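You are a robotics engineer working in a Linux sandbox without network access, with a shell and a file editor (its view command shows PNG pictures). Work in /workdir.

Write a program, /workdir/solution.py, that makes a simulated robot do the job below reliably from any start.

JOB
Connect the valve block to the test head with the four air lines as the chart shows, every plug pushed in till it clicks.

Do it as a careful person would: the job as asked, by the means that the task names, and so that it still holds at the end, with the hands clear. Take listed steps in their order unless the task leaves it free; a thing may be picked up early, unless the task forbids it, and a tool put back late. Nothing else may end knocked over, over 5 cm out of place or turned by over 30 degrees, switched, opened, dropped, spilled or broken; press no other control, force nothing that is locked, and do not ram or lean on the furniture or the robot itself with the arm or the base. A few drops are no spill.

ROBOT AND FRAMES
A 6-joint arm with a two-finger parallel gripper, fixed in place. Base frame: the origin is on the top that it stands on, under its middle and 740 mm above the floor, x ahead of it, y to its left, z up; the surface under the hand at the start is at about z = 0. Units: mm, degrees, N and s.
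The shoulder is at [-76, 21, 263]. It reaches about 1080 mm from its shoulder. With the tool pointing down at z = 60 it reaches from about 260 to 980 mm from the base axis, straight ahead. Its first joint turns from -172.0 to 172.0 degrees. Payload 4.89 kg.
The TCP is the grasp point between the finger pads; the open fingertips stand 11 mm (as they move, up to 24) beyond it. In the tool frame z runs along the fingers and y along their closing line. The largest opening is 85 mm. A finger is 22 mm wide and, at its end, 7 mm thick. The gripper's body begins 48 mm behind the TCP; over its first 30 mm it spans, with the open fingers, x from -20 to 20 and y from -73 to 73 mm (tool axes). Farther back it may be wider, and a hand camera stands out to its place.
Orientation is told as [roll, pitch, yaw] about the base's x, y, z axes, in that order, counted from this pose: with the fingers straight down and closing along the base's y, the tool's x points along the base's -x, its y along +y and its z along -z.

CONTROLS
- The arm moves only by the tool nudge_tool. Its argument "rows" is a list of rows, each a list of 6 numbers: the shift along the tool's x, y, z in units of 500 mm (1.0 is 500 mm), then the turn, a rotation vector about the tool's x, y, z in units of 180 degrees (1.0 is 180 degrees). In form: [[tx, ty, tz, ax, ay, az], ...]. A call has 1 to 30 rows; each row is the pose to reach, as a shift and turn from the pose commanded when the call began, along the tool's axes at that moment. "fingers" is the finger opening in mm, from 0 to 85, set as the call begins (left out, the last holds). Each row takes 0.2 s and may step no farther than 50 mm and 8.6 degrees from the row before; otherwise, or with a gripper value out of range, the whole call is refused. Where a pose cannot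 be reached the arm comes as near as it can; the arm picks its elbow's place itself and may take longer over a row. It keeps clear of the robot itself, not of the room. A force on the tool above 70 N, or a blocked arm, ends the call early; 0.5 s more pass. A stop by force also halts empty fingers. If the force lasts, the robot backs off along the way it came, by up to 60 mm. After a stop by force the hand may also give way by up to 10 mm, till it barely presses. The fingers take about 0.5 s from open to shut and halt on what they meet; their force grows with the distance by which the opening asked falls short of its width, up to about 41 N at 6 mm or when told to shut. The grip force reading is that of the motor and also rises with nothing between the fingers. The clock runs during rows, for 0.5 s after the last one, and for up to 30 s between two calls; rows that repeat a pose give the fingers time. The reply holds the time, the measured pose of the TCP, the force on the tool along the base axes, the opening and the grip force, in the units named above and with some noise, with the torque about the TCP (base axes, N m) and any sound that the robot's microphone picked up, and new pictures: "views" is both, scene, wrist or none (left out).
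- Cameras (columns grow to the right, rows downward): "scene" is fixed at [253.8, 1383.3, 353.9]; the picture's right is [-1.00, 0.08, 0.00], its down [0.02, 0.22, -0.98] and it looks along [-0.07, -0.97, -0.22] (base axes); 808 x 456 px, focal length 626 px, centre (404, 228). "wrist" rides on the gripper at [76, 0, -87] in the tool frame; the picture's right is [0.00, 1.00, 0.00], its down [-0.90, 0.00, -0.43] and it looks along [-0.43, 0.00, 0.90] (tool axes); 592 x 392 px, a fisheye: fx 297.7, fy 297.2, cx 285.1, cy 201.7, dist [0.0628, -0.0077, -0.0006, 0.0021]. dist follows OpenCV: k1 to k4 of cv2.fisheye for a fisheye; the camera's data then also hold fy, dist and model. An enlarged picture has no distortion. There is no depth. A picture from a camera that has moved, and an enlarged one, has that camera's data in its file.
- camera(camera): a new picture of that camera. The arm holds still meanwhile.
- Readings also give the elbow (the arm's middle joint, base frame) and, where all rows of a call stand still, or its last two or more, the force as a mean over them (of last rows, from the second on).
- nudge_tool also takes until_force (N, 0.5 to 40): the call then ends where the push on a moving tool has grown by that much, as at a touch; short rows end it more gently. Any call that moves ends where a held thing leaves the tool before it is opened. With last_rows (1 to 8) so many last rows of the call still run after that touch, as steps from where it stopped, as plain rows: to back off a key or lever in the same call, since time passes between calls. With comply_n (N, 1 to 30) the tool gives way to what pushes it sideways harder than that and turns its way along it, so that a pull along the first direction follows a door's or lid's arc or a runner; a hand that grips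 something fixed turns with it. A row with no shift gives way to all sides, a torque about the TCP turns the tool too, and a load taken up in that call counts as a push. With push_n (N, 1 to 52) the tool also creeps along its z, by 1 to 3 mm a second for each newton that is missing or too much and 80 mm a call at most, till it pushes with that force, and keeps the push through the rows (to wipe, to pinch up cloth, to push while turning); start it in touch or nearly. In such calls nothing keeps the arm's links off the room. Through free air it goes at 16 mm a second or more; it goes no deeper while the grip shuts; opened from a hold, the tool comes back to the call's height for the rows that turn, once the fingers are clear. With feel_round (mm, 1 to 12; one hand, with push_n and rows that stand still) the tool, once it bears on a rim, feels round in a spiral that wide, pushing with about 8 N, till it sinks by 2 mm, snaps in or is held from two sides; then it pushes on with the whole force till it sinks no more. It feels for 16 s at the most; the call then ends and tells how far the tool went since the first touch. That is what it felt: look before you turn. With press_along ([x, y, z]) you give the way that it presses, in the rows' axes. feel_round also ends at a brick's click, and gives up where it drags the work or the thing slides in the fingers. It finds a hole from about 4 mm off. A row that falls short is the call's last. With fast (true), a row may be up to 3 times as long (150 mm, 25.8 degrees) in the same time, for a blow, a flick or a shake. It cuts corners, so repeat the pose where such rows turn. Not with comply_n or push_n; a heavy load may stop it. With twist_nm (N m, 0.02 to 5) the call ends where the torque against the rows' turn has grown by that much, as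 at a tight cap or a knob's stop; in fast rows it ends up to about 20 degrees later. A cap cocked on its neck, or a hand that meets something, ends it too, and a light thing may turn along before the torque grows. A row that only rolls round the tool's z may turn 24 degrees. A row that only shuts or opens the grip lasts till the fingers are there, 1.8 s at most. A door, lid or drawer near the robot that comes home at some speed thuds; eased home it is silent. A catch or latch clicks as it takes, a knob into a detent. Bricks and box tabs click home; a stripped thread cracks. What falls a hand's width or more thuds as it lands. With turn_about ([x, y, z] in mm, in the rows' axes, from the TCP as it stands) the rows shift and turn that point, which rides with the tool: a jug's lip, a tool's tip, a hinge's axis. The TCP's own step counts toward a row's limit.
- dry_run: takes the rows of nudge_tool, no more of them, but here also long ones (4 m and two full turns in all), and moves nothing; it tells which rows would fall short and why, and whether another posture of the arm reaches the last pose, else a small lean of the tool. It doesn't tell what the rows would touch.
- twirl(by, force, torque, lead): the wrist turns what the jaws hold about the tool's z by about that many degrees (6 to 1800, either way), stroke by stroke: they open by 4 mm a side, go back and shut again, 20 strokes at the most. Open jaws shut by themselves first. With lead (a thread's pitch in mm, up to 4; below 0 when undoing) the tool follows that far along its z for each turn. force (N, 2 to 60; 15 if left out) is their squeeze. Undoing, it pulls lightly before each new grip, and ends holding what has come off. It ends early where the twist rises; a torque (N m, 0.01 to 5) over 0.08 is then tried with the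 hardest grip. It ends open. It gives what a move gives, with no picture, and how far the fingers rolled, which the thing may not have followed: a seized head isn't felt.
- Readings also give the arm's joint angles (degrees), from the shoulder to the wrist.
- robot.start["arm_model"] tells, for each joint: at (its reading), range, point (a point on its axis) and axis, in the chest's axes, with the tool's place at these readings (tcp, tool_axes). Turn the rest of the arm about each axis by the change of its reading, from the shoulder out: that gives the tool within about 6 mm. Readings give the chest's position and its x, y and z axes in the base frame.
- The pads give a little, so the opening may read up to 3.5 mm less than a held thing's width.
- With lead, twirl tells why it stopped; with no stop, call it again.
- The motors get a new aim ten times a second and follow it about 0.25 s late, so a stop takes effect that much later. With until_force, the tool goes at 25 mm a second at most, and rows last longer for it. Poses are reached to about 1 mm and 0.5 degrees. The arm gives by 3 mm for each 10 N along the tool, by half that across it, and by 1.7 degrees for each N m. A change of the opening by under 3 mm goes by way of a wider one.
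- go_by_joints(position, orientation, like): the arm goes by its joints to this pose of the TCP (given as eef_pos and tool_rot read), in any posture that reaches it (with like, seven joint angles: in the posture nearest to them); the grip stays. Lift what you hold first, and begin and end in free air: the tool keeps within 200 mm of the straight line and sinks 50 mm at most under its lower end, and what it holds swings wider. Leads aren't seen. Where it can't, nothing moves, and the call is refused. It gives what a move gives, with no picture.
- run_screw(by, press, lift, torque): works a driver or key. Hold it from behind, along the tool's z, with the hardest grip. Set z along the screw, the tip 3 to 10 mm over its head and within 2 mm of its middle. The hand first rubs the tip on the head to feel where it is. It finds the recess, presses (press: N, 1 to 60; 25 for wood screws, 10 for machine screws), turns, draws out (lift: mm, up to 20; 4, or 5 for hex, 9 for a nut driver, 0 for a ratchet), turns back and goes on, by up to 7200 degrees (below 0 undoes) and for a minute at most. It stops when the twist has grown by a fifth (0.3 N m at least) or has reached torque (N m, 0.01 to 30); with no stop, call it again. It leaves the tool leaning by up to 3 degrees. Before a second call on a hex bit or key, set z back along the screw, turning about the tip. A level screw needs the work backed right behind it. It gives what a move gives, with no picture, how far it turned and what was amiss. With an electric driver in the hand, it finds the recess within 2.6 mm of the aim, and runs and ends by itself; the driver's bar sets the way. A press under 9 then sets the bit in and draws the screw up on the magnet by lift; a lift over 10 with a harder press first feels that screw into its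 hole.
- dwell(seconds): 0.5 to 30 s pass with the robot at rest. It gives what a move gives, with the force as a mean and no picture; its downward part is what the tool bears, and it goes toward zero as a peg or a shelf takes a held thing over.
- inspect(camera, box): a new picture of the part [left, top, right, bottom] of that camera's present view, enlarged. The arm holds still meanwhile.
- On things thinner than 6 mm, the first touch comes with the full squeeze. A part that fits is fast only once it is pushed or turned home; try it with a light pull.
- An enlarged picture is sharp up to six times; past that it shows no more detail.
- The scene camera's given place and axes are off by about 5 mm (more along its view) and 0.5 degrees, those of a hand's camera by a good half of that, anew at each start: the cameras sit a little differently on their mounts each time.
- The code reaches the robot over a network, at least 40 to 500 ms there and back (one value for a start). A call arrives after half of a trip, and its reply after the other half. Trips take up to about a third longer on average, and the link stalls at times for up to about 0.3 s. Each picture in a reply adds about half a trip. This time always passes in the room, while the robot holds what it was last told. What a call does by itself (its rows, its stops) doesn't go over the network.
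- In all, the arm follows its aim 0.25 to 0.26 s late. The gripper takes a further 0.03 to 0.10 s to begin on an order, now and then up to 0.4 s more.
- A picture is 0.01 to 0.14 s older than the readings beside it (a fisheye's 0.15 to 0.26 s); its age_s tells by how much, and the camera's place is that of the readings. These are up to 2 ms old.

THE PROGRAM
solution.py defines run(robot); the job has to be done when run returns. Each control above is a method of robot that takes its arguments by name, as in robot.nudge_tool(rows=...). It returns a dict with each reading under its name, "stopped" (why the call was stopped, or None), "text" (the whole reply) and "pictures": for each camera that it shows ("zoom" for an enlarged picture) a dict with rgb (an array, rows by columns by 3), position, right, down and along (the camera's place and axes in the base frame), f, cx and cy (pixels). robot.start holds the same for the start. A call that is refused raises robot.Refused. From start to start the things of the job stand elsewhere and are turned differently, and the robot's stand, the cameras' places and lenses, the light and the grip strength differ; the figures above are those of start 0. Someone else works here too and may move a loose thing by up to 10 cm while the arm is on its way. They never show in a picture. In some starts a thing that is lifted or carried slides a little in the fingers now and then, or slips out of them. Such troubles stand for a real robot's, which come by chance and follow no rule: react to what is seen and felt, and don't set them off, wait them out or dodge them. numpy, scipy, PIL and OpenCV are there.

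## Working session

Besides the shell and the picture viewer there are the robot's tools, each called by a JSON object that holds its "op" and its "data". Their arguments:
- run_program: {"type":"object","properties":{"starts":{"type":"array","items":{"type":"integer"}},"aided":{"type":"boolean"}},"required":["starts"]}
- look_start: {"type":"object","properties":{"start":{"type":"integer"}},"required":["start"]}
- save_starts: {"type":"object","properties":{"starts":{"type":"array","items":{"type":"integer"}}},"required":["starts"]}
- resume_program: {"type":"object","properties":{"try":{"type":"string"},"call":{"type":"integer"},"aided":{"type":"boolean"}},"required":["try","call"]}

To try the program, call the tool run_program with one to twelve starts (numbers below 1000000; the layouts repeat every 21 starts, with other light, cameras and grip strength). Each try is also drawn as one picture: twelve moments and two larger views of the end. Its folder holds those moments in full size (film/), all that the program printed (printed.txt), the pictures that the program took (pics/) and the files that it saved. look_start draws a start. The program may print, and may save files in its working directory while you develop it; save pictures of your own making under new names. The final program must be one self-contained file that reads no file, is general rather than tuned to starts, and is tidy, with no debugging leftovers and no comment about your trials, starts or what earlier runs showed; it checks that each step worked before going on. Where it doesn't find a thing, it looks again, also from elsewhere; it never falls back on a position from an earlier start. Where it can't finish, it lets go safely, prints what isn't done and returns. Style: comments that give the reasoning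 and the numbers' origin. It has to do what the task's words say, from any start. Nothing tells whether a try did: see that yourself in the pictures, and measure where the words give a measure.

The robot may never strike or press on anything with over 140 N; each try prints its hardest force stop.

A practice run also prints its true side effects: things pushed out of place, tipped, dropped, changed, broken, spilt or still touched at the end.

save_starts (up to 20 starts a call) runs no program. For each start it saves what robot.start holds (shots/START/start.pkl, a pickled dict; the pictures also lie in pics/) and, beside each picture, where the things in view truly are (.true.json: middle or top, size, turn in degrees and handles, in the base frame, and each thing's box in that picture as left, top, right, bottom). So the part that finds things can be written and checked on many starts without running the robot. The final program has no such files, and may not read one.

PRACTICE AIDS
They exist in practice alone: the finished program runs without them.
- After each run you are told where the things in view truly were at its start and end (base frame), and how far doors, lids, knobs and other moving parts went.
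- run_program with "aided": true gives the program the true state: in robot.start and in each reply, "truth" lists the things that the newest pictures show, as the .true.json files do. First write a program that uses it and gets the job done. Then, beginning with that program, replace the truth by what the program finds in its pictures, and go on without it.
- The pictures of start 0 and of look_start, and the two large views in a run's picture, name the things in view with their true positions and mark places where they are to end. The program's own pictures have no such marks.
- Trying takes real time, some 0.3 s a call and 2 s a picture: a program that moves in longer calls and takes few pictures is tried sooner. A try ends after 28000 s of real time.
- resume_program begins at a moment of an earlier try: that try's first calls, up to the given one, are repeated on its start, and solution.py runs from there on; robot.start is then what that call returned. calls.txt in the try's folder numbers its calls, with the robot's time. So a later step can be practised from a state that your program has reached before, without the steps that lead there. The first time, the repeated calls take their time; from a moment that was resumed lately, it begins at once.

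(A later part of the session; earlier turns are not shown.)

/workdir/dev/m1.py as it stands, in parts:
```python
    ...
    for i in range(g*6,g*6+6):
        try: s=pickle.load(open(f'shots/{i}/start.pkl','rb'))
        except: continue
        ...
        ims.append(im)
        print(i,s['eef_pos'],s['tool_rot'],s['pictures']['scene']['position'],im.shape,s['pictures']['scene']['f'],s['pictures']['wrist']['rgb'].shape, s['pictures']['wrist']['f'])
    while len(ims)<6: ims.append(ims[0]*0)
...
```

View /workdir/dev/scenes0.png

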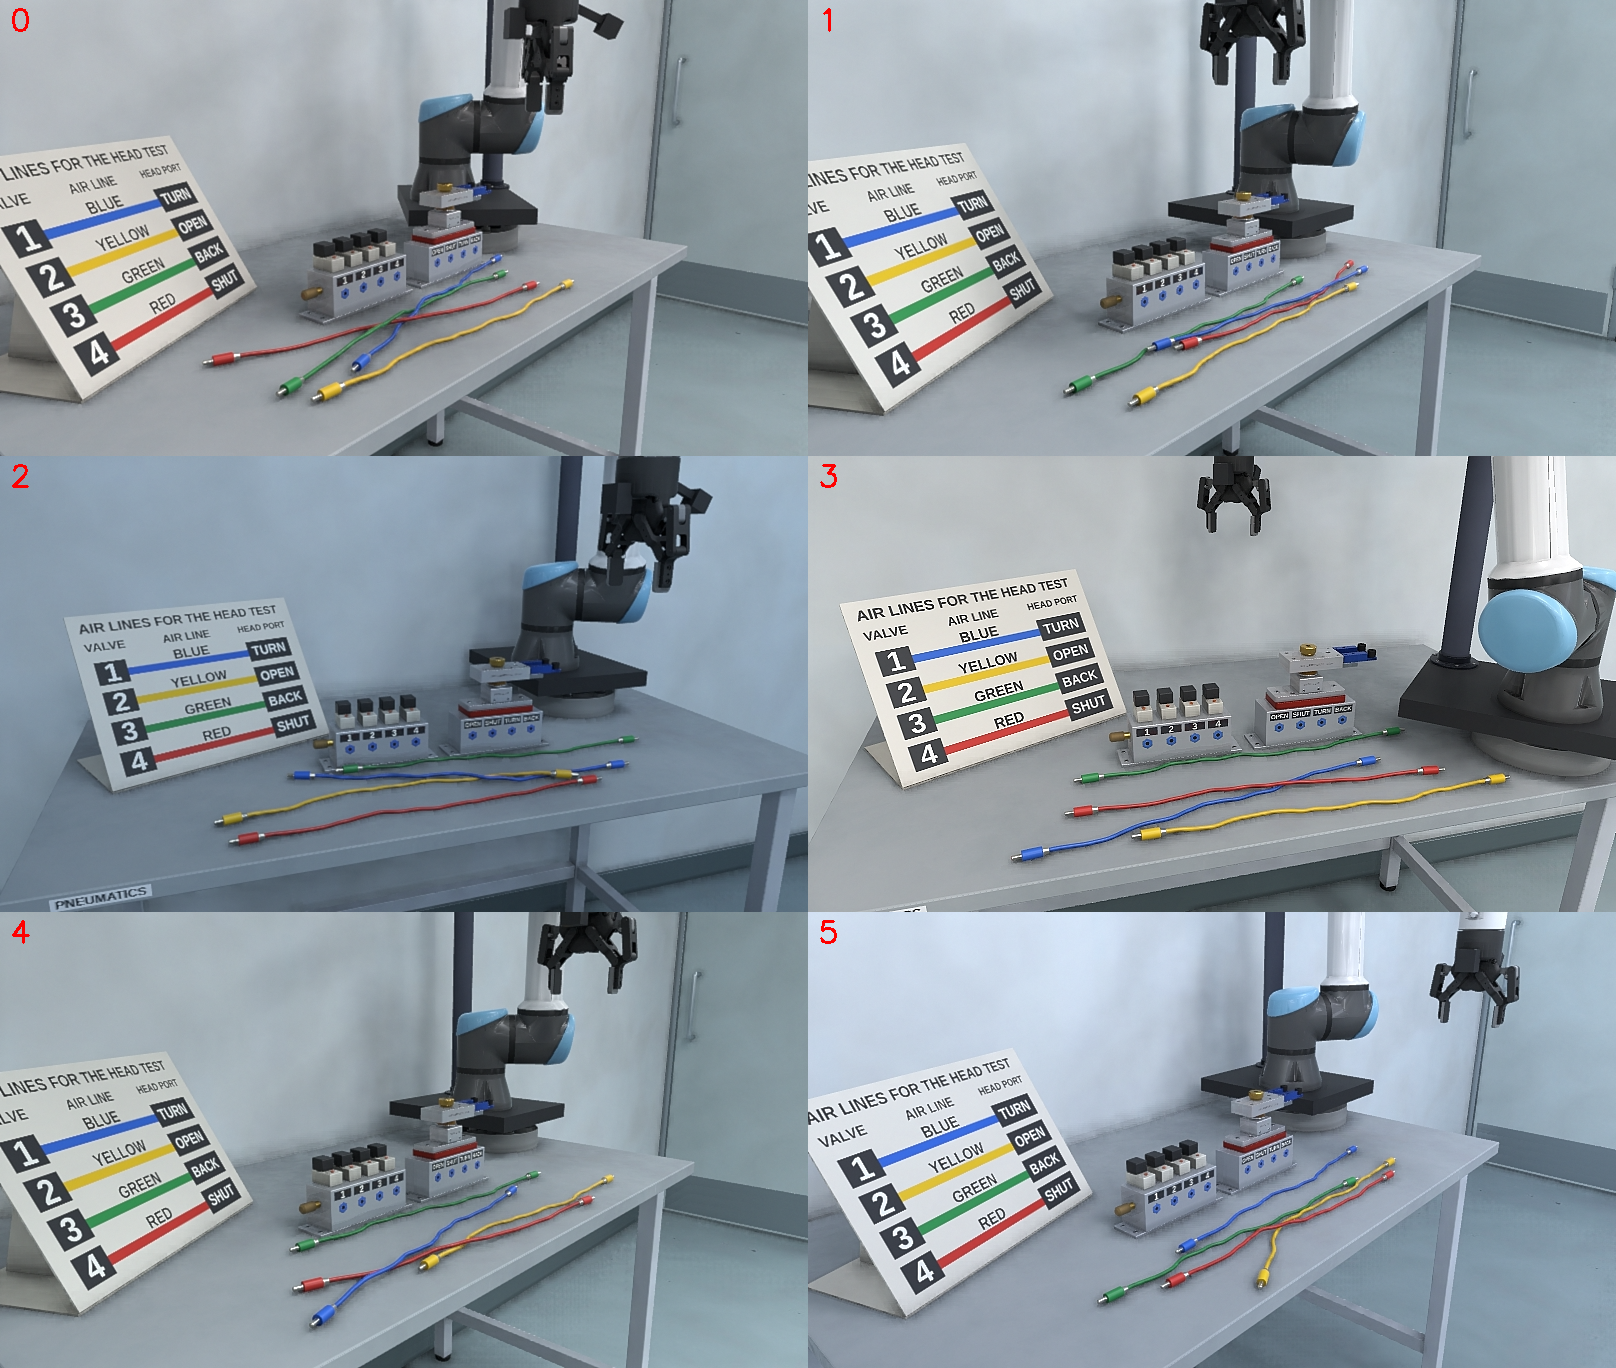

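View /workdir/dev/scenes1.png

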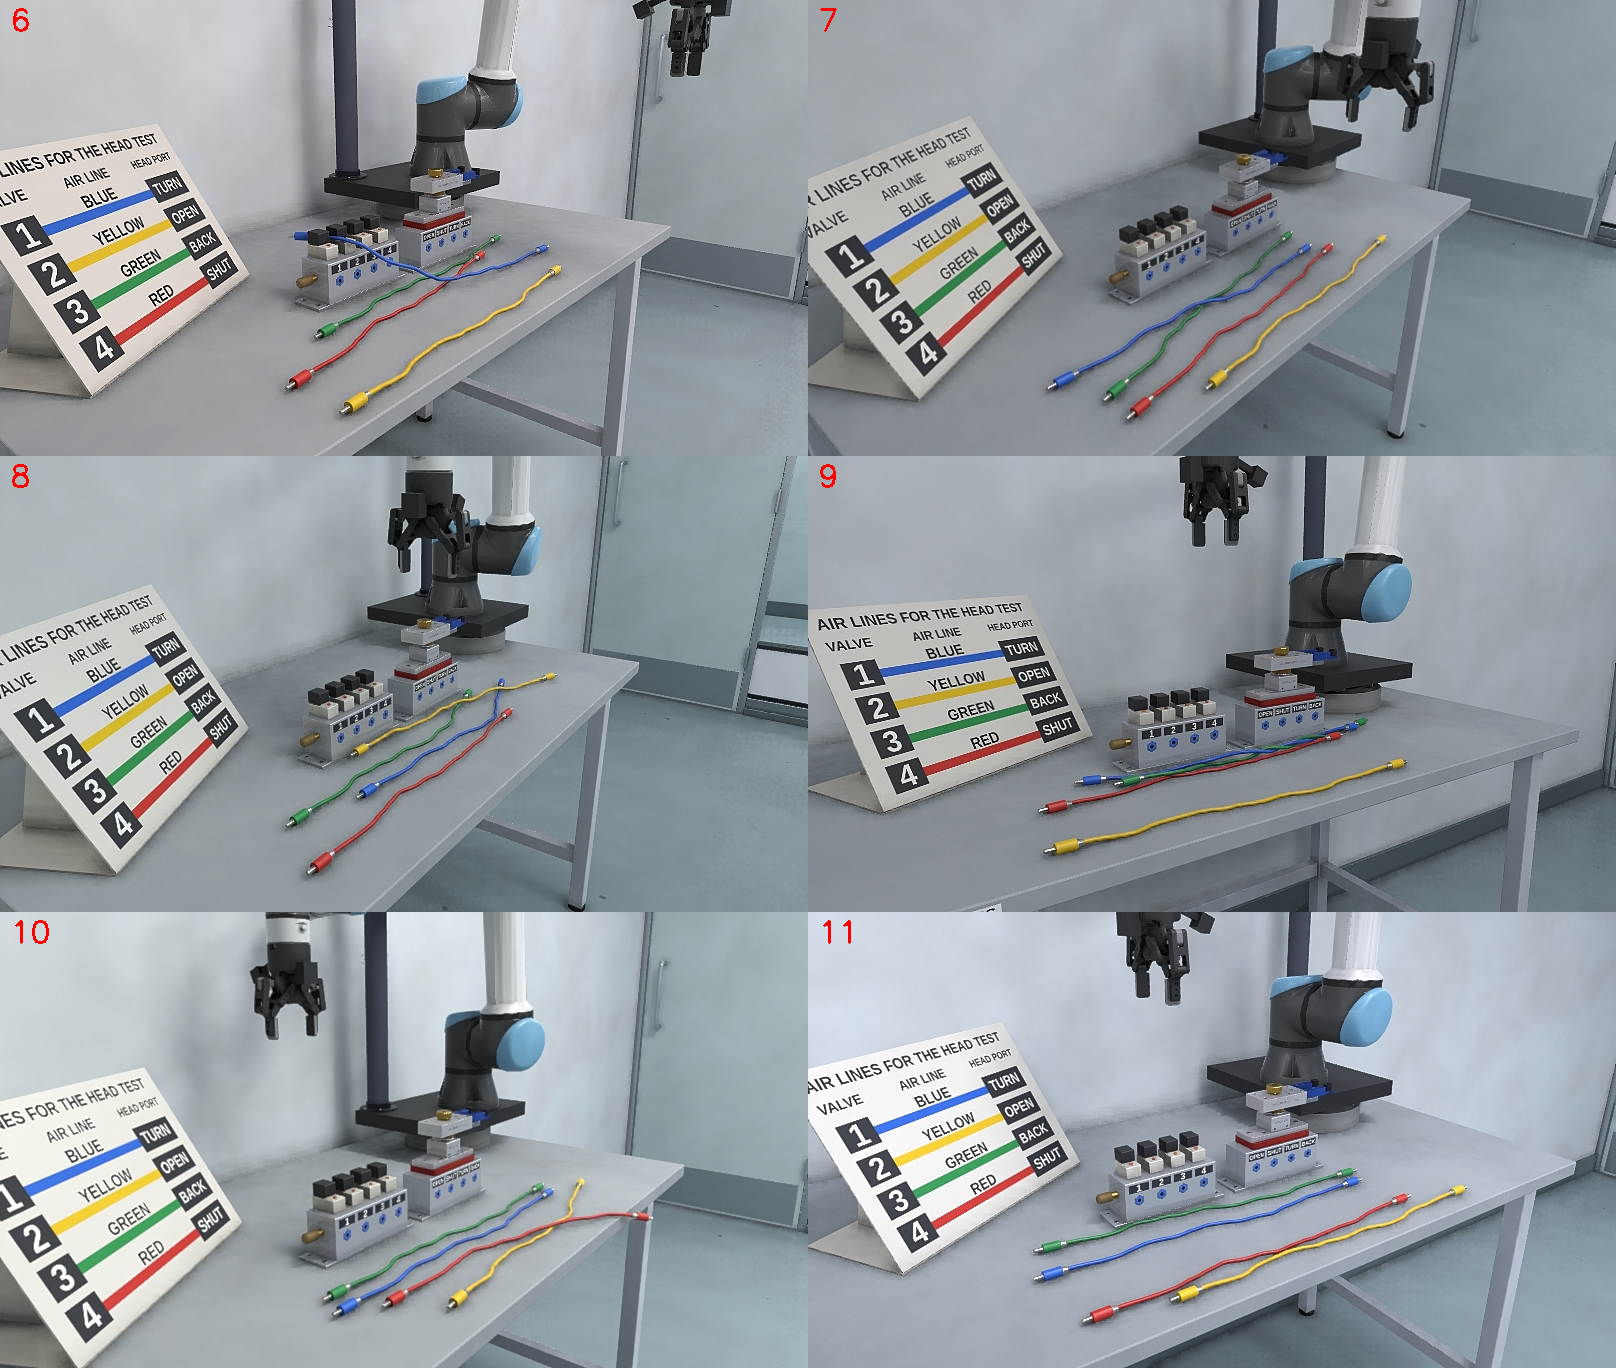

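View /workdir/dev/scenes2.png

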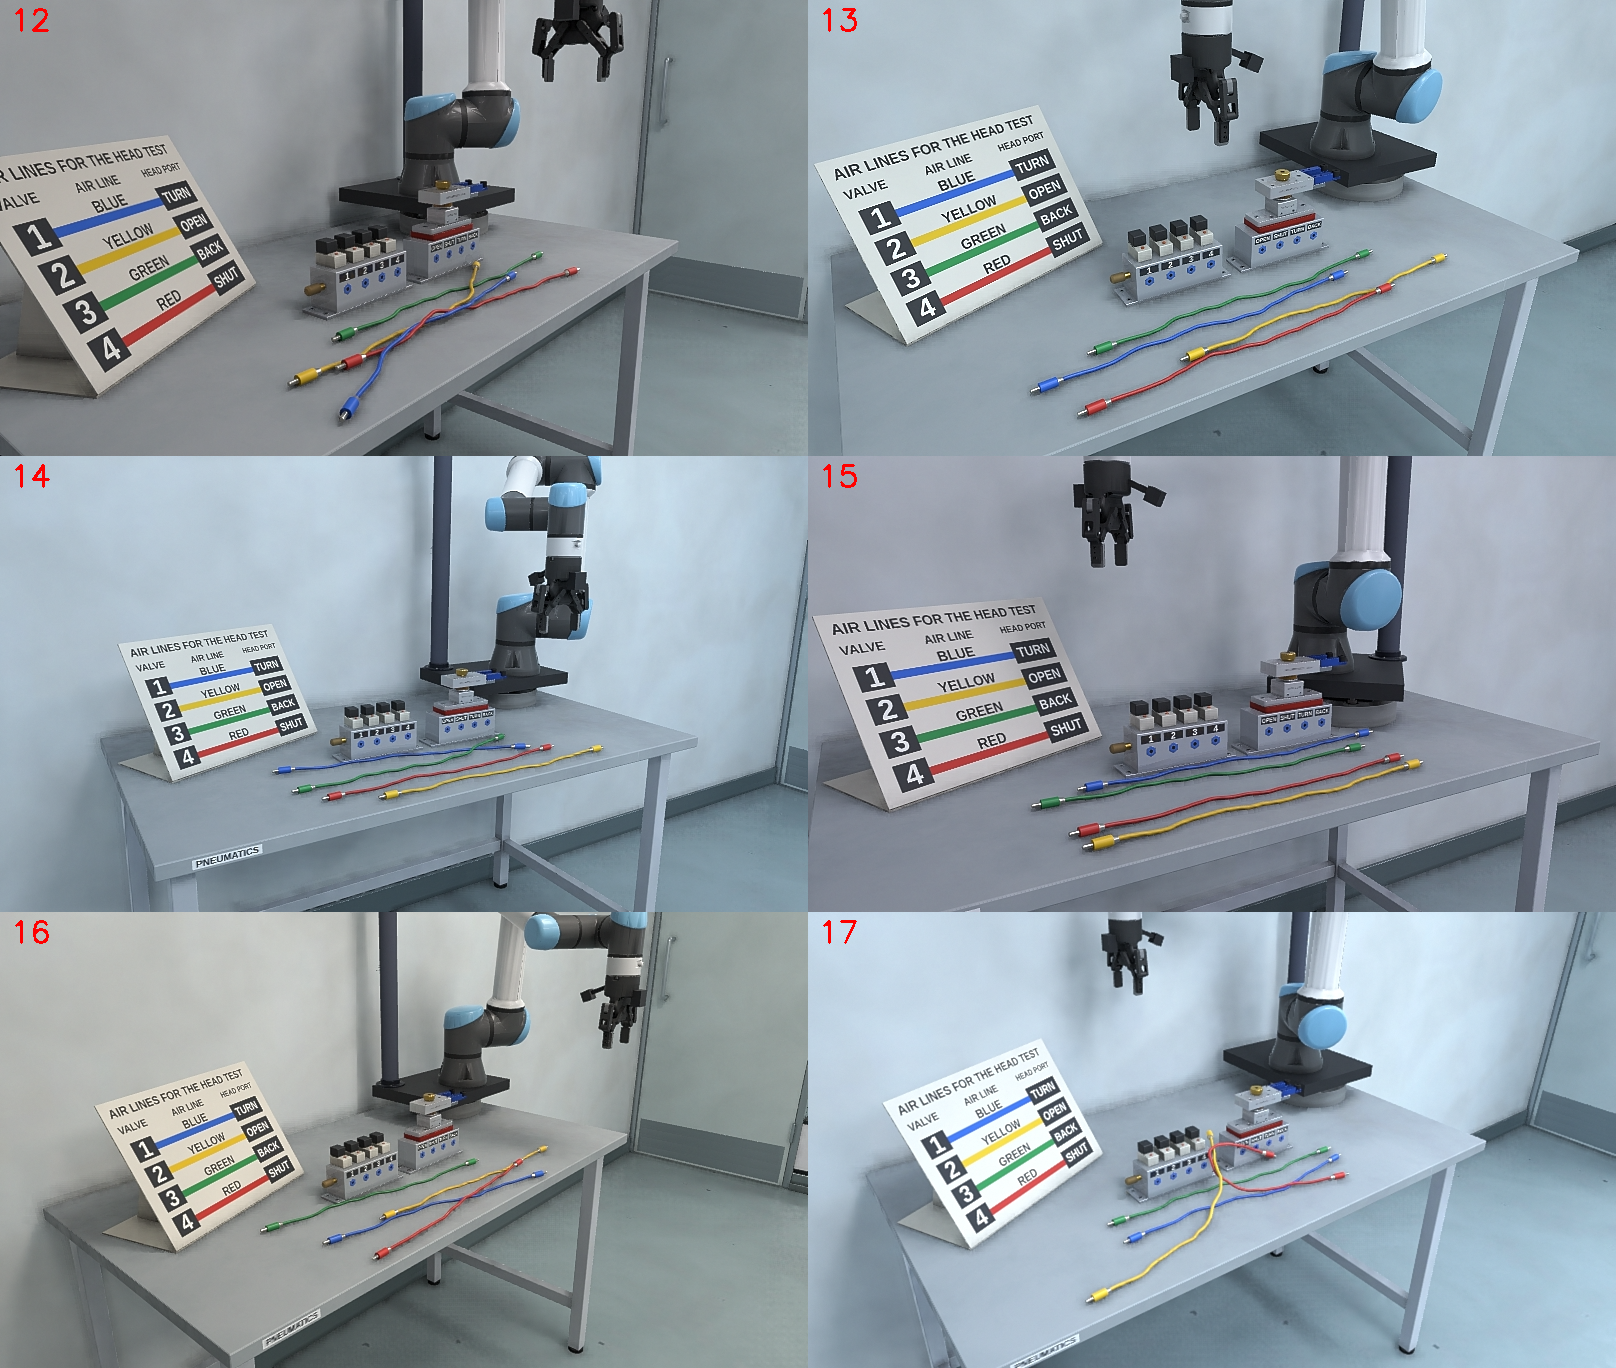

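View /workdir/dev/scenes3.png

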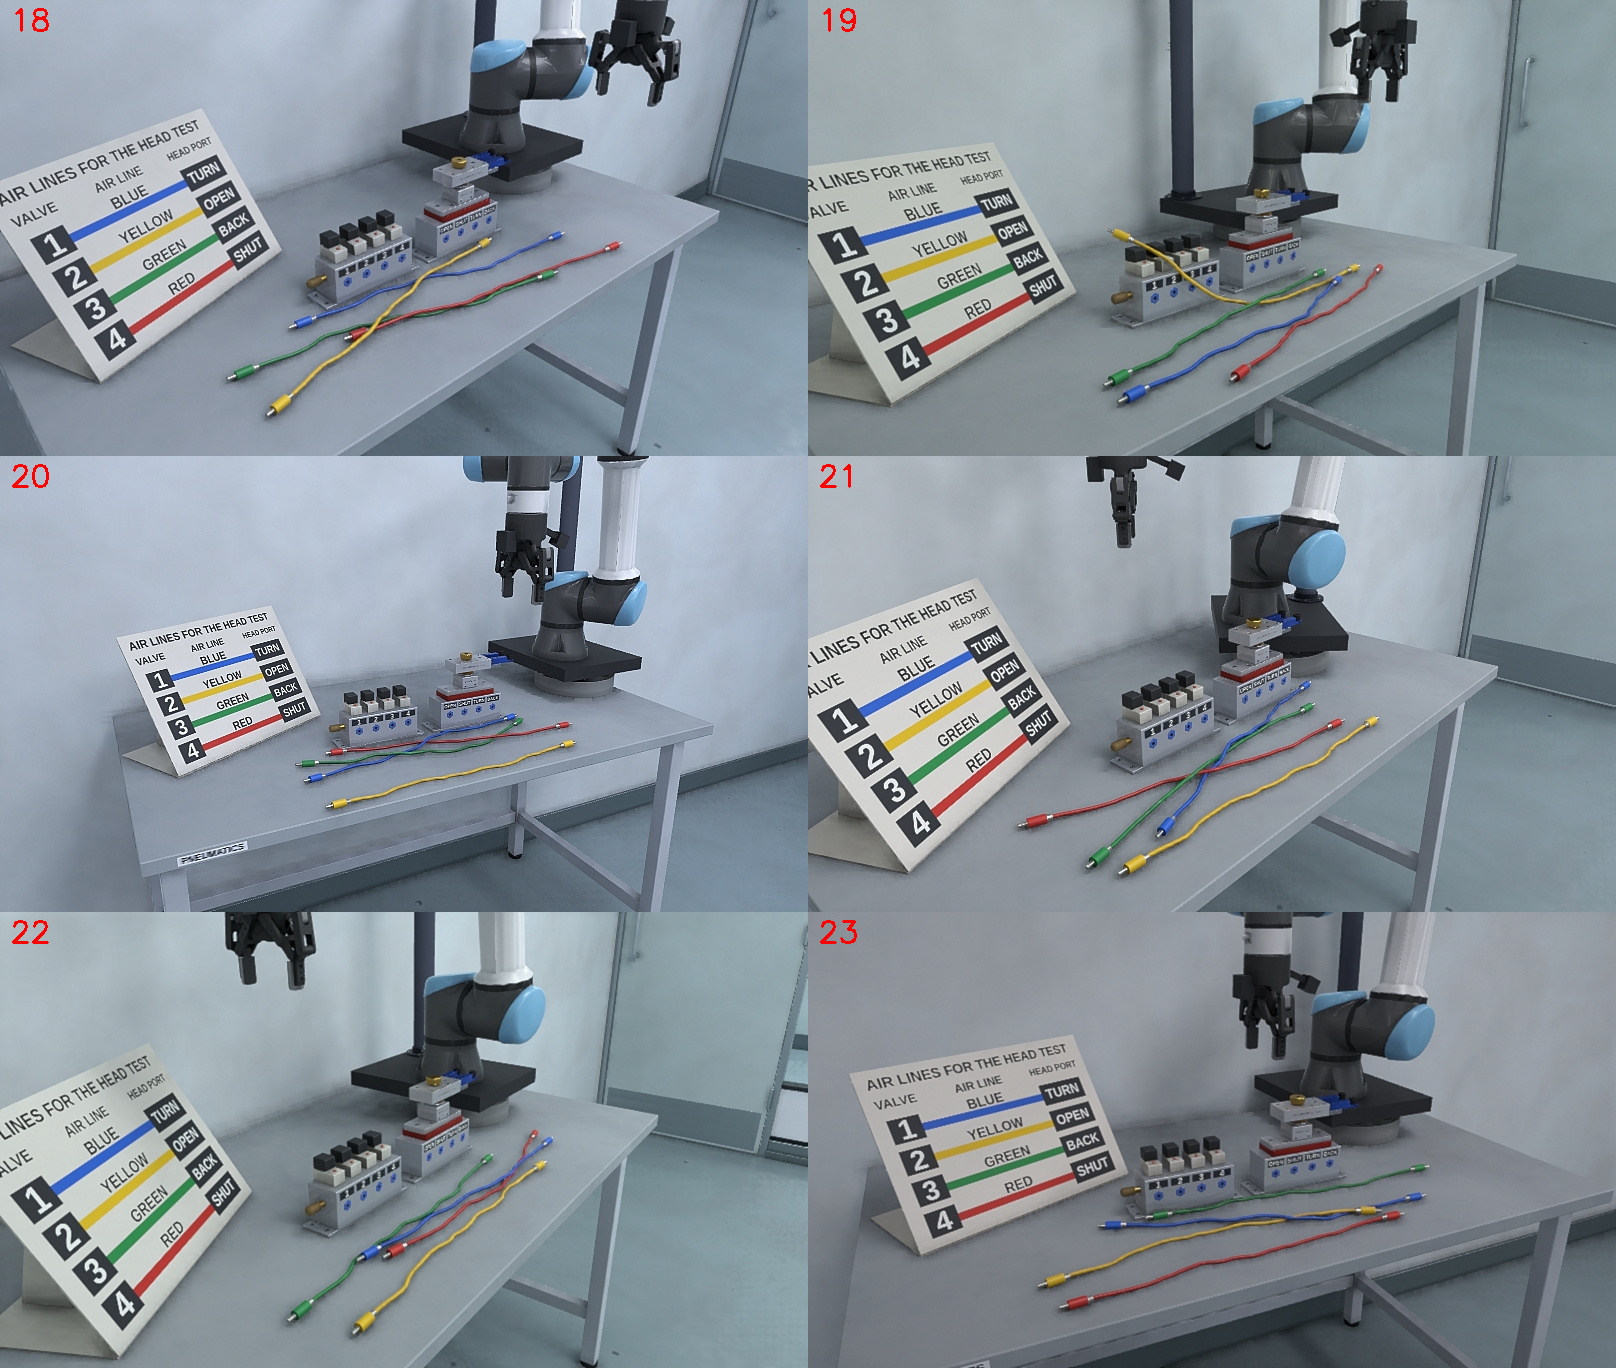

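```bash
cd /workdir; cat > solution.py <<'E'
import numpy as np
def run(robot):
    for box in ([290,200,450,320],[430,170,590,310],[190,360,290,420],[360,0,500,100],[20,100,340,340]):
        r=robot.inspect(camera='scene',box=box)
        z=r['pictures']['zoom']
        print({a:(b if a!='rgb' else b.shape) for a,b in z.items()})
    print(r['text'])
    print(robot.start.get('truth'))
    print(dir(robot))
E
python3 - <<'E'
import json
for i in range(21):
    t=json.load(open(f'/workdir/shots/{i}/pics/000_scene.true.json'))
    print(i,[(a['name'][0],a['centre'],a.get('tilt')) for a in t['things'] if 'plug' in a['name']], set(a['name'] for a in t['things'] if 'air' not in a['name']))
E
```

```text
0 [('b', [255.0, 645.0, 7.0], 90), ('b', [-25.0, 169.0, 7.0], 90), ('y', [292.0, 720.0, 7.0], 90), ('y', [-113.0, 344.0, 7.0], 90), ('g', [337.0, 705.0, 8.0], 93), ('g', [-9.0, 277.0, 7.0], 90), ('r', [432.0, 621.0, 7.0], 90), ('r', [-47.0, 347.0, 7.0], 90)] set()
1 [('b', [624.0, 216.0, 7.0], 90), ('b', [73.0, 251.0, 7.0], 90), ('y', [749.0, 308.0, 7.0], 90), ('y', [196.0, 288.0, 7.0], 90), ('g', [777.0, 228.0, 7.0], 90), ('g', [225.0, 192.0, 7.0], 90), ('r', [597.0, 242.0, 7.0], 90), ('r', [50.0, 210.0, 7.0], 90)] set()
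2 [('b', [662.0, 244.0, 7.0], 90), ('b', [129.0, 369.0, 7.0], 90), ('y', [784.0, 372.0, 7.0], 90), ('y', [241.0, 379.0, 8.0], 87), ('g', [580.0, 243.0, 7.0], 90), ('g', [27.0, 267.0, 7.0], 90), ('r', [767.0, 438.0, 7.0], 90), ('r', [214.0, 412.0, 7.0], 90)] set()
3 [('b', [676.0, -548.0, 7.0], 90), ('b', [215.0, -242.0, 7.0], 90), ('y', [565.0, -441.0, 7.0], 90), ('y', [174.0, -49.0, 7.0], 90), ('g', [488.0, -608.0, 7.0], 90), ('g', [80.0, -235.0, 7.0], 90), ('r', [566.0, -556.0, 7.0], 90), ('r', [196.0, -145.0, 7.0], 90)] set()
4 [('b', [880.0, 376.0, 7.0], 90), ('b', [337.0, 272.0, 8.0], 94), ('y', [689.0, 369.0, 7.0], 90), ('y', [139.0, 368.0, 7.0], 90), ('g', [763.0, 198.0, 7.0], 90), ('g', [212.0, 243.0, 7.0], 90), ('r', [838.0, 304.0, 7.0], 90), ('r', [295.0, 399.0, 7.0], 90)] set()
5 [('b', [690.0, 266.0, 7.0], 90), ('b', [138.0, 226.0, 7.0], 90), ('y', [685.0, 411.0, 7.0], 90), ('y', [152.0, 324.0, 7.0], 90), ('g', [851.0, 289.0, 7.0], 90), ('g', [298.0, 318.0, 7.0], 90), ('r', [770.0, 324.0, 7.0], 90), ('r', [219.0, 356.0, 7.0], 90)] set()
6 [('b', [198.0, -572.0, 96.0], 88), ('b', [401.0, -125.0, 7.0], 90), ('y', [510.0, -782.0, 7.0], 90), ('y', [480.0, -229.0, 7.0], 90), ('g', [349.0, -669.0, 7.0], 90), ('g', [290.0, -119.0, 7.0], 90), ('r', [424.0, -785.0, 7.0], 90), ('r', [328.0, -240.0, 7.0], 90)] set()
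7 [('b', [961.0, 262.0, 7.0], 90), ('b', [410.0, 291.0, 7.0], 90), ('y', [827.0, 416.0, 7.0], 90), ('y', [275.0, 384.0, 7.0], 90), ('g', [929.0, 330.0, 7.0], 90), ('g', [384.0, 231.0, 7.0], 90), ('r', [931.0, 378.0, 7.0], 90), ('r', [381.0, 324.0, 7.0], 90)] set()
8 [('b', [790.0, 290.0, 7.0], 90), ('b', [250.0, 237.0, 7.0], 90), ('y', [691.0, 196.0, 7.0], 90), ('y', [151.0, 308.0, 7.0], 92), ('g', [898.0, 259.0, 7.0], 90), ('g', [351.0, 210.0, 7.0], 90), ('r', [955.0, 350.0, 7.0], 90), ('r', [403.0, 325.0, 7.0], 90)] set()
9 [('b', [683.0, 191.0, 7.0], 90), ('b', [138.0, 197.0, 8.0], 83), ('y', [797.0, 382.0, 7.0], 90), ('y', [244.0, 397.0, 7.0], 90), ('g', [638.0, 228.0, 8.0], 86), ('g', [94.0, 179.0, 7.0], 91), ('r', [764.0, 261.0, 7.0], 90), ('r', [212.0, 225.0, 7.0], 91)] set()
10 [('b', [387.0, -787.0, 7.0], 90), ('b', [393.0, -234.0, 7.0], 90), ('y', [485.0, -687.0, 7.0], 90), ('y', [418.0, -141.0, 7.0], 90), ('g', [352.0, -769.0, 7.0], 90), ('g', [363.0, -216.0, 7.0], 90), ('r', [422.0, -734.0, 7.0], 90), ('r', [565.0, -214.0, -8.0], 75)] set()
11 [('b', [748.0, 307.0, 7.0], 90), ('b', [195.0, 322.0, 7.0], 90), ('y', [622.0, 448.0, 7.0], 90), ('y', [69.0, 449.0, 7.0], 90), ('g', [724.0, 239.0, 7.0], 90), ('g', [173.0, 287.0, 7.0], 90), ('r', [730.0, 426.0, 7.0], 90), ('r', [177.0, 417.0, 7.0], 90)] set()
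12 [('b', [795.0, 454.0, 7.0], 90), ('b', [261.0, 342.0, 7.0], 90), ('y', [776.0, 361.0, 7.0], 90), ('y', [246.0, 257.0, 7.0], 87), ('g', [652.0, 304.0, 7.0], 90), ('g', [99.0, 311.0, 7.0], 90), ('r', [711.0, 374.0, 7.0], 91), ('r', [162.0, 416.0, 7.0], 89)] set()
13 [('b', [896.0, 371.0, 7.0], 90), ('b', [345.0, 335.0, 7.0], 90), ('y', [686.0, 412.0, 7.0], 90), ('y', [134.0, 381.0, 7.0], 90), ('g', [799.0, 329.0, 7.0], 90), ('g', [247.0, 296.0, 7.0], 90), ('r', [855.0, 446.0, 7.0], 90), ('r', [303.0, 412.0, 7.0], 90)] set()
14 [('b', [270.0, -799.0, 7.0], 90), ('b', [395.0, -263.0, 7.0], 90), ('y', [495.0, -672.0, 7.0], 90), ('y', [494.0, -119.0, 7.0], 90), ('g', [388.0, -802.0, 7.0], 90), ('g', [314.0, -258.0, 8.0], 87), ('r', [448.0, -767.0, 7.0], 90), ('r', [430.0, -214.0, 7.0], 90)] set()
15 [('b', [338.0, 556.0, 7.0], 90), ('b', [-47.0, 159.0, 7.0], 90), ('y', [245.0, 722.0, 7.0], 90), ('y', [-134.0, 319.0, 7.0], 90), ('g', [370.0, 630.0, 7.0], 90), ('g', [-36.0, 254.0, 7.0], 90), ('r', [277.0, 695.0, 7.0], 90), ('r', [-104.0, 294.0, 7.0], 90)] set()
16 [('b', [402.0, -834.0, 7.0], 90), ('b', [518.0, -295.0, 7.0], 90), ('y', [407.0, -691.0, 7.0], 90), ('y', [434.0, -138.0, 7.0], 90), ('g', [273.0, -883.0, 7.0], 90), ('g', [352.0, -336.0, 7.0], 90), ('r', [507.0, -813.0, 7.0], 90), ('r', [441.0, -263.0, 7.0], 92)] set()
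17 [('b', [795.0, 338.0, 7.0], 90), ('b', [246.0, 337.0, 7.0], 90), ('y', [925.0, 444.0, 7.0], 90), ('y', [496.0, 176.0, 74.0], 85), ('g', [791.0, 271.0, 7.0], 90), ('g', [239.0, 293.0, 7.0], 90), ('r', [370.0, 243.0, 13.0], 62), ('r', [300.0, 403.0, 8.0], 92)] set()
18 [('b', [722.0, 192.0, 7.0], 90), ('b', [178.0, 280.0, 7.0], 90), ('y', [847.0, 327.0, 7.0], 91), ('y', [309.0, 204.0, 7.0], 90), ('g', [850.0, 237.0, 7.0], 90), ('g', [314.0, 360.0, 7.0], 90), ('r', [675.0, 274.0, 7.0], 91), ('r', [133.0, 380.0, 8.0], 93)] set()
19 [('b', [455.0, -755.0, 7.0], 90), ('b', [376.0, -211.0, 7.0], 90), ('y', [208.0, -580.0, 129.0], 112), ('y', [355.0, -122.0, 7.0], 90), ('g', [408.0, -742.0, 7.0], 90), ('g', [325.0, -195.0, 7.0], 90), ('r', [507.0, -626.0, 7.0], 90), ('r', [391.0, -87.0, 7.0], 90)] set()
20 [('b', [868.0, 247.0, 8.0], 93), ('b', [326.0, 144.0, 8.0], 93), ('y', [865.0, 364.0, 7.0], 90), ('y', [313.0, 338.0, 7.0], 90), ('g', [859.0, 175.0, 7.0], 90), ('g', [328.0, 176.0, 7.0], 90), ('r', [786.0, 147.0, 7.0], 90), ('r', [245.0, 244.0, 7.0], 90)] set()
```

{"op": "run_program", "data": {"starts": [3], "aided": true}}

```text
start 3: the program ran to its end; ended at 2 s after 5 calls; force stops 0; side effects: none; picture: runs/003_start3/film.png
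truly, at the start (base frame, mm): blue air line middle [444.0, -397.0, 4.0]; blue air plug middle [676.0, -548.0, 7.0], turned -128.0 degrees; blue air plug middle [215.0, -242.0, 7.0], turned -117.0 degrees; yellow air line middle [370.0, -245.0, 4.0]; yellow air plug middle [565.0, -441.0, 7.0], turned -127.0 degrees; yellow air plug middle [174.0, -49.0, 7.0], turned 43.0 degrees; green air line middle [283.0, -422.0, 4.0]; green air plug middle [488.0, -608.0, 7.0], turned 39.0 degrees; green air plug middle [80.0, -235.0, 7.0], turned 44.0 degrees; red air line middle [376.0, -356.0, 5.0]; red air plug middle [566.0, -556.0, 7.0], turned 44.0 degrees; red air plug middle [196.0, -145.0, 7.0], turned -142.0 degrees
truly, at the end (base frame, mm): blue air line middle [444.0, -397.0, 4.0]; blue air plug middle [676.0, -548.0, 7.0], turned -128.0 degrees; blue air plug middle [215.0, -242.0, 7.0], turned -117.0 degrees; yellow air line middle [370.0, -245.0, 4.0]; yellow air plug middle [565.0, -441.0, 7.0], turned -127.0 degrees; yellow air plug middle [174.0, -49.0, 7.0], turned 43.0 degrees; green air line middle [283.0, -422.0, 4.0]; green air plug middle [488.0, -608.0, 7.0], turned 39.0 degrees; green air plug middle [80.0, -235.0, 7.0], turned 44.0 degrees; red air line middle [376.0, -356.0, 5.0]; red air plug middle [566.0, -556.0, 7.0], turned 44.0 degrees; red air plug middle [196.0, -145.0, 7.0], turned -142.0 degrees
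  0.    ]), 'down': array([ 0.3195,  0.1752, -0.9312]), 'along': array([-0.8166, -0.4476, -0.3644]), 'f': 1190.2, 'cx': 767.6, 'cy': 243.2, 'age_s': 0.073, 'rgb': (456, 808, 3)}
1.90 times; it has an f, cx and cy of its own
[{'name': 'blue air line', 'centre': [444.0, -397.0, 4.0], 'corners': [[231.0, -257.0, 7.0], [231.0, -257.0, 7.0], [659.0, -534.0, 7.0], [659.0, -534.0, 7.0]], 'top_z': 7.0}, {'name': 'blue air plug', 'centre': [676.0, -548.0, 7.0], 'size': [14.0, 14.0, 47.0], 'yaw': -128.0, 'tilt': 90, 'foot_top_z': [0.0, 14.0]}, {'name': 'blue air plug', 'centre': [215.0, -242.0, 7.0], 'size': [14.0, 14.0, 47.0], 'yaw': -117.0, 'tilt': 90, 'foot_top_z': [0.0, 14.0]}, {'name': 'yellow air line', 'centre': [370.0, -245.0, 4.0], 'corners': [[190.0, -65.0, 7.0], [190.0, -65.0, 7.0], [550.0, -426.0, 7.0], [550.0, -426.0, 7.0]], 'top_z': 7.0}, {'name': 'yellow air plug', 'centre': [565.0, -441.0, 7.0], 'size': [14.0, 14.0, 47.0], 'yaw': -127.0, 'tilt': 90, 'foot_top_z': [0.0, 14.0]}, {'name': 'yellow air plug', 'centre': [174.0, -49.0, 7.0], 'size': [14.0, 14.0, 47.0], 'yaw': 43.0, 'tilt': 90, 'foot_top_z': [0.0, 14.0]}, {'name': 'green air line', 'centre': [283.0, -422.0, 4.0], 'corners': [[95.0, -250.0, 7.0], [95.0, -250.0, 7.0], [472.0, -594.0, 7.0], [472.0, -594.0, 7.0]], 'top_z': 7.0}, {'name': 'green air plug', 'centre': [488.0, -608.0, 7.0], 'size': [14.0, 14.0, 47.0], 'yaw': 39.0, 'tilt': 90, 'foot_top_z': [0.0, 14.0]}, {'name': 'green air plug', 'centre': [80.0, -235.0, 7.0], 'size': [14.0, 14.0, 47.0], 'yaw': 44.0, 'tilt': 90, 'foot_top_z': [0.0, 14.0]}, {'name': 'red air line', 'centre': [376.0, -356.0, 5.0], 'corners': [[210.0, -162.0, 7.0], [551.0, -541.0, 7.0], [551.0, -541.0, 7.0], [210.0, -162.0, 7.0]], 'top_z': 9.0}, {'name': 'red air plug', 'centre': [566.0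, -556.0, 7.0], 'size': [14.0, 14.0, 47.0], 'yaw': 44.0, 'tilt': 90, 'foot_top_z': [-1.0, 15.0]}, {'name': 'red air plug', 'centre': [196.0, -145.0, 7.0], 'size': [14.0, 14.0, 47.0], 'yaw': -142.0, 'tilt': 90, 'foot_top_z': [-1.0, 15.0]}]
['Refused', '__class__', '__delattr__', '__dict__', '__dir__', '__doc__', '__eq__', '__firstlineno__', '__format__', '__ge__', '__getattr__', '__getattribute__', '__getstate__', '__gt__', '__hash__', '__init__', '__init_subclass__', '__le__', '__lt__', '__module__', '__ne__', '__new__', '__reduce__', '__reduce_ex__', '__repr__', '__setattr__', '__sizeof__', '__static_attributes__', '__str__', '__subclasshook__', '__weakref__', '_answer', '_n', 'start']
```

```bash
cd /workdir; ls -R runs; cat runs/003_start3/calls.txt; python3 - <<'E'
from PIL import Image
import glob, numpy as np
fs=sorted(glob.glob('/workdir/runs/003_start3/pics/*zoom*.png'))
print(fs)
ims=[np.array(Image.open(f).convert('RGB')) for f in fs]
print([i.shape for i in ims])
Image.fromarray(np.vstack([np.hstack(ims[0:2]),np.hstack(ims[2:4])])).save('/workdir/dev/a.png')
E
```

```text
runs:
003_start3

runs/003_start3:
calls.txt
film
film.png
pics
printed.txt
solution.py

runs/003_start3/film:
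00_0s.png
01_0s.png
02_0s.png
03_0s.png
04_0s.png
05_0s.png
06_2s.png
07_2s.png
08_2s.png
09_2s.png
10_2s.png
11_2s.png

runs/003_start3/pics:
000_scene.json
000_scene.png
000_wrist.json
000_wrist.png
001_zoom.json
001_zoom.png
002_zoom.json
002_zoom.png
003_zoom.json
003_zoom.png
004_zoom.json
004_zoom.png
005_zoom.json
005_zoom.png
1 0.2 s inspect
2 0.5 s inspect
3 0.8 s inspect
4 1.2 s inspect
5 1.5 s inspect
['/workdir/runs/003_start3/pics/001_zoom.png', '/workdir/runs/003_start3/pics/002_zoom.png', '/workdir/runs/003_start3/pics/003_zoom.png', '/workdir/runs/003_start3/pics/004_zoom.png', '/workdir/runs/003_start3/pics/005_zoom.png']
[(456, 808, 3), (456, 808, 3), (456, 808, 3), (456, 808, 3), (456, 808, 3)]
```

View /workdir/dev/a.png

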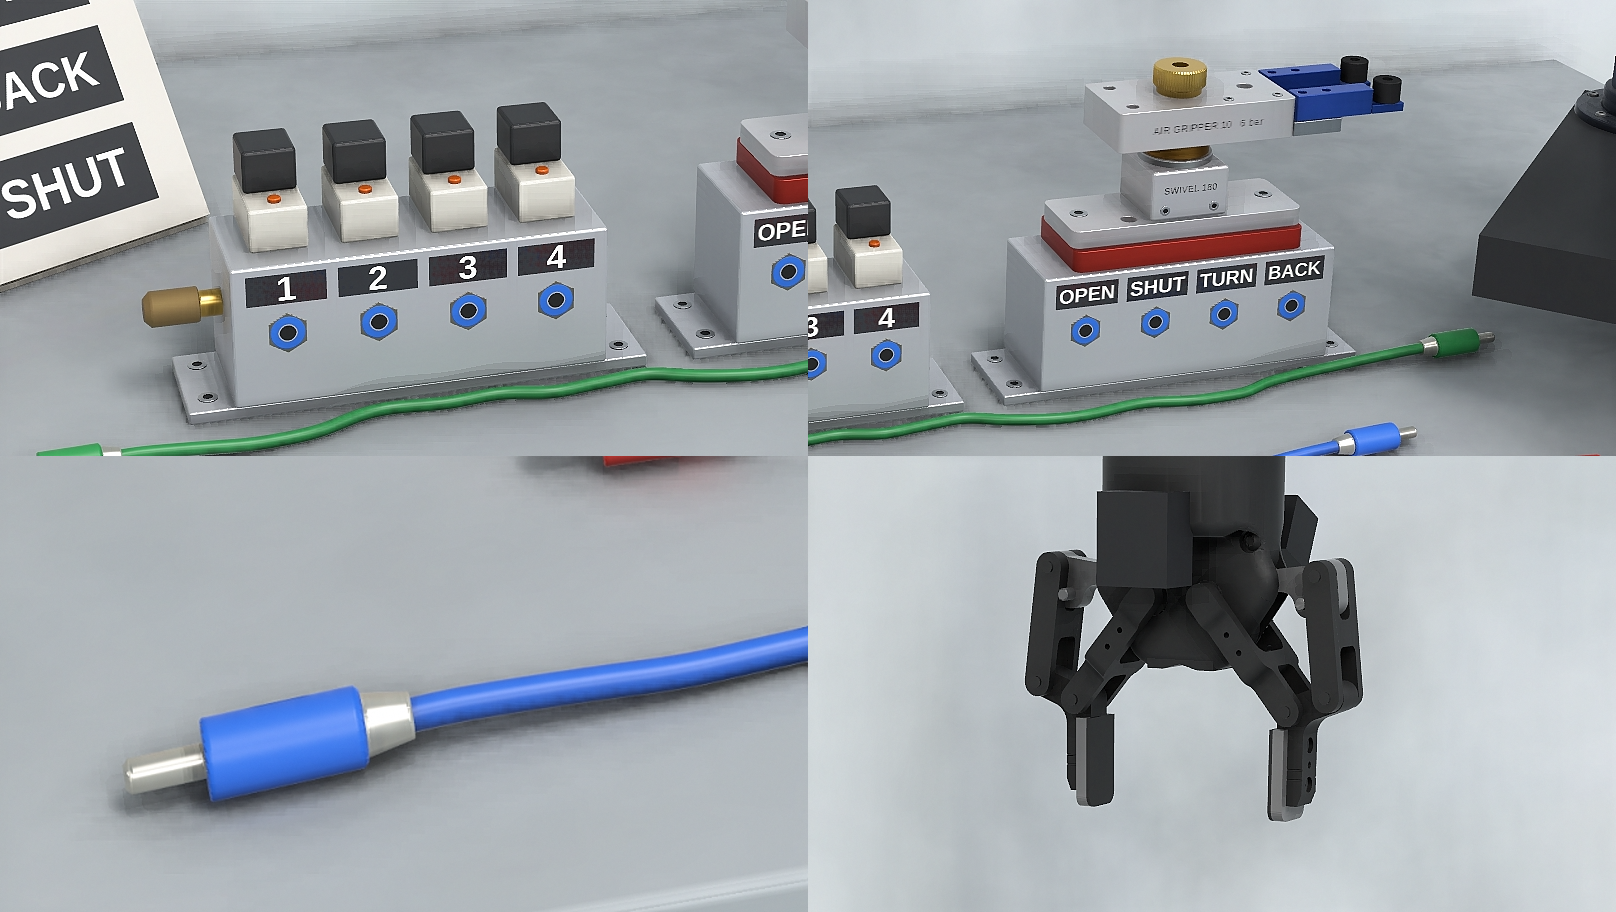

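```bash
cd /workdir; cat > dev/lib0.py <<'E'
import numpy as np, cv2, json, pickle
from PIL import Image
from scipy.spatial.transform import Rotation as Rot
R0=np.diag([-1.,1,-1])
def load(png):
    c=json.load(open(png[:-4]+'.json'))
    c={k:(np.array(v) if isinstance(v,list) else v) for k,v in c.items()}
    c['rgb']=np.array(Image.open(png).convert('RGB'))
    return c
def axes(c): return np.array([c['right'],c['down'],c['along']],float)
def project(c,P):
    q=(np.asarray(P,float)-c['position'])@axes(c).T
    if c.get('model')=='fisheye':
        r=np.hypot(q[...,0],q[...,1])+1e-9; t=np.arctan2(r,q[...,2]); k=c['dist']; t2=t*t
        s=t*(1+t2*(k[0]+t2*(k[1]+t2*(k[2]+t2*k[3]))))/r
    else: s=1/np.maximum(q[...,2],1e-6)
    return np.stack([c['cx']+c['f']*s*q[...,0],c['cy']+c.get('fy',c['f'])*s*q[...,1]],-1)
def rays(c,uv):
    uv=np.asarray(uv,float)
    x=(uv[...,0]-c['cx'])/c['f']; y=(uv[...,1]-c['cy'])/c.get('fy',c['f'])
    if c.get('model')=='fisheye':
        d=np.hypot(x,y)+1e-9; t=d.copy(); k=c['dist']
        for _ in range(12):
            t2=t*t; t=d/(1+t2*(k[0]+t2*(k[1]+t2*(k[2]+t2*k[3]))))
        v=np.stack([x/d*np.sin(t),y/d*np.sin(t),np.cos(t)],-1)
    else:
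        v=np.stack([x,y,np.ones_like(x)],-1); v/=np.linalg.norm(v,axis=-1,keepdims=True)
    return v@axes(c)
def on_plane(c,uv,z):
    d=rays(c,uv); return c['position']+d*((z-c['position'][2])/d[...,2])[...,None]
def tri(obs):
    A=np.zeros((3,3)); b=np.zeros(3)
    for c,uv in obs:
        d=rays(c,uv); M=np.eye(3)-np.outer(d,d); A+=M; b+=M@c['position']
    return np.linalg.solve(A,b)
def sheet(files,out,cols=2,scale=1):
    ims=[np.array(Image.open(f).convert('RGB')) if isinstance(f,str) else f for f in files]
    h=max(i.shape[0] for i in ims); w=max(i.shape[1] for i in ims)
    rows=(len(ims)+cols-1)//cols
    S=np.zeros((rows*h,cols*w,3),np.uint8)
    for k,(i,f) in enumerate(zip(ims,files)):
        i=i.copy()
        if isinstance(f,str): cv2.putText(i,f.split('/')[-1][:-4],(4,16),0,.5,(255,0,255),1)
        S[k//cols*h:k//cols*h+i.shape[0],k%cols*w:k%cols*w+i.shape[1]]=i
    if scale!=1: S=cv2.resize(S,None,fx=scale,fy=scale,interpolation=cv2.INTER_AREA if scale<1 else cv2.INTER_CUBIC)
    Image.fromarray(S).save(out)
E
cat > dev/m2.py <<'E'
from lib0 import *
c=load('runs/003_start3/pics/001_zoom.png')
print(on_plane(c,[[188,423],[646,366],[173,366]],0))
print(on_plane(c,[[288,332],[379,322],[468,311],[556,300]],35))
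c=load('runs/003_start3/pics/002_zoom.png')
print(on_plane(c,[[277,331],[347,322],[416,314],[483,305]],35))
for i in (0,21,1,22,2,23,3,24,8,29):
    t=json.load(open(f'/workdir/shots/{i}/pics/000_scene.true.json'))
    s=pickle.load(open(f'shots/{i}/start.pkl','rb'))
    print(i,[(a['name'][0],a['centre']) for a in t['things'] if 'plug' in a['name']][:4], s['arm_model']['point'][0], s['chest position'], s['joint angles'])
ims=[]
for i in (0,3,6,10,17,19,21,8,15):
    c=load(f'shots/{i}/pics/000_scene.png')
    X,Y=np.meshgrid(np.arange(-300,1300,3.),np.arange(900,-1100,-3.))
    uv=project(c,np.stack([X,Y,0*X],-1)).astype(np.float32)
    im=cv2.remap(c['rgb'],uv[...,0],uv[...,1],1)
    cv2.circle(im,(100,300),3,(255,0,0),-1)
    cv2.putText(im,str(i),(10,30),0,1,(255,0,0),2)
    ims.append(im)
sheet(ims,'dev/a.png',3,0.9)
E
PYTHONPATH=dev python3 dev/m2.py
```

```text
Traceback (most recent call last):
  File "/workdir/dev/m2.py", line 1, in <module>
    from lib0 import *
  File "/workdir/dev/lib0.py", line 1, in <module>
    import numpy as np, cv2, json, pickle
ModuleNotFoundError: No module named 'cv2'
```

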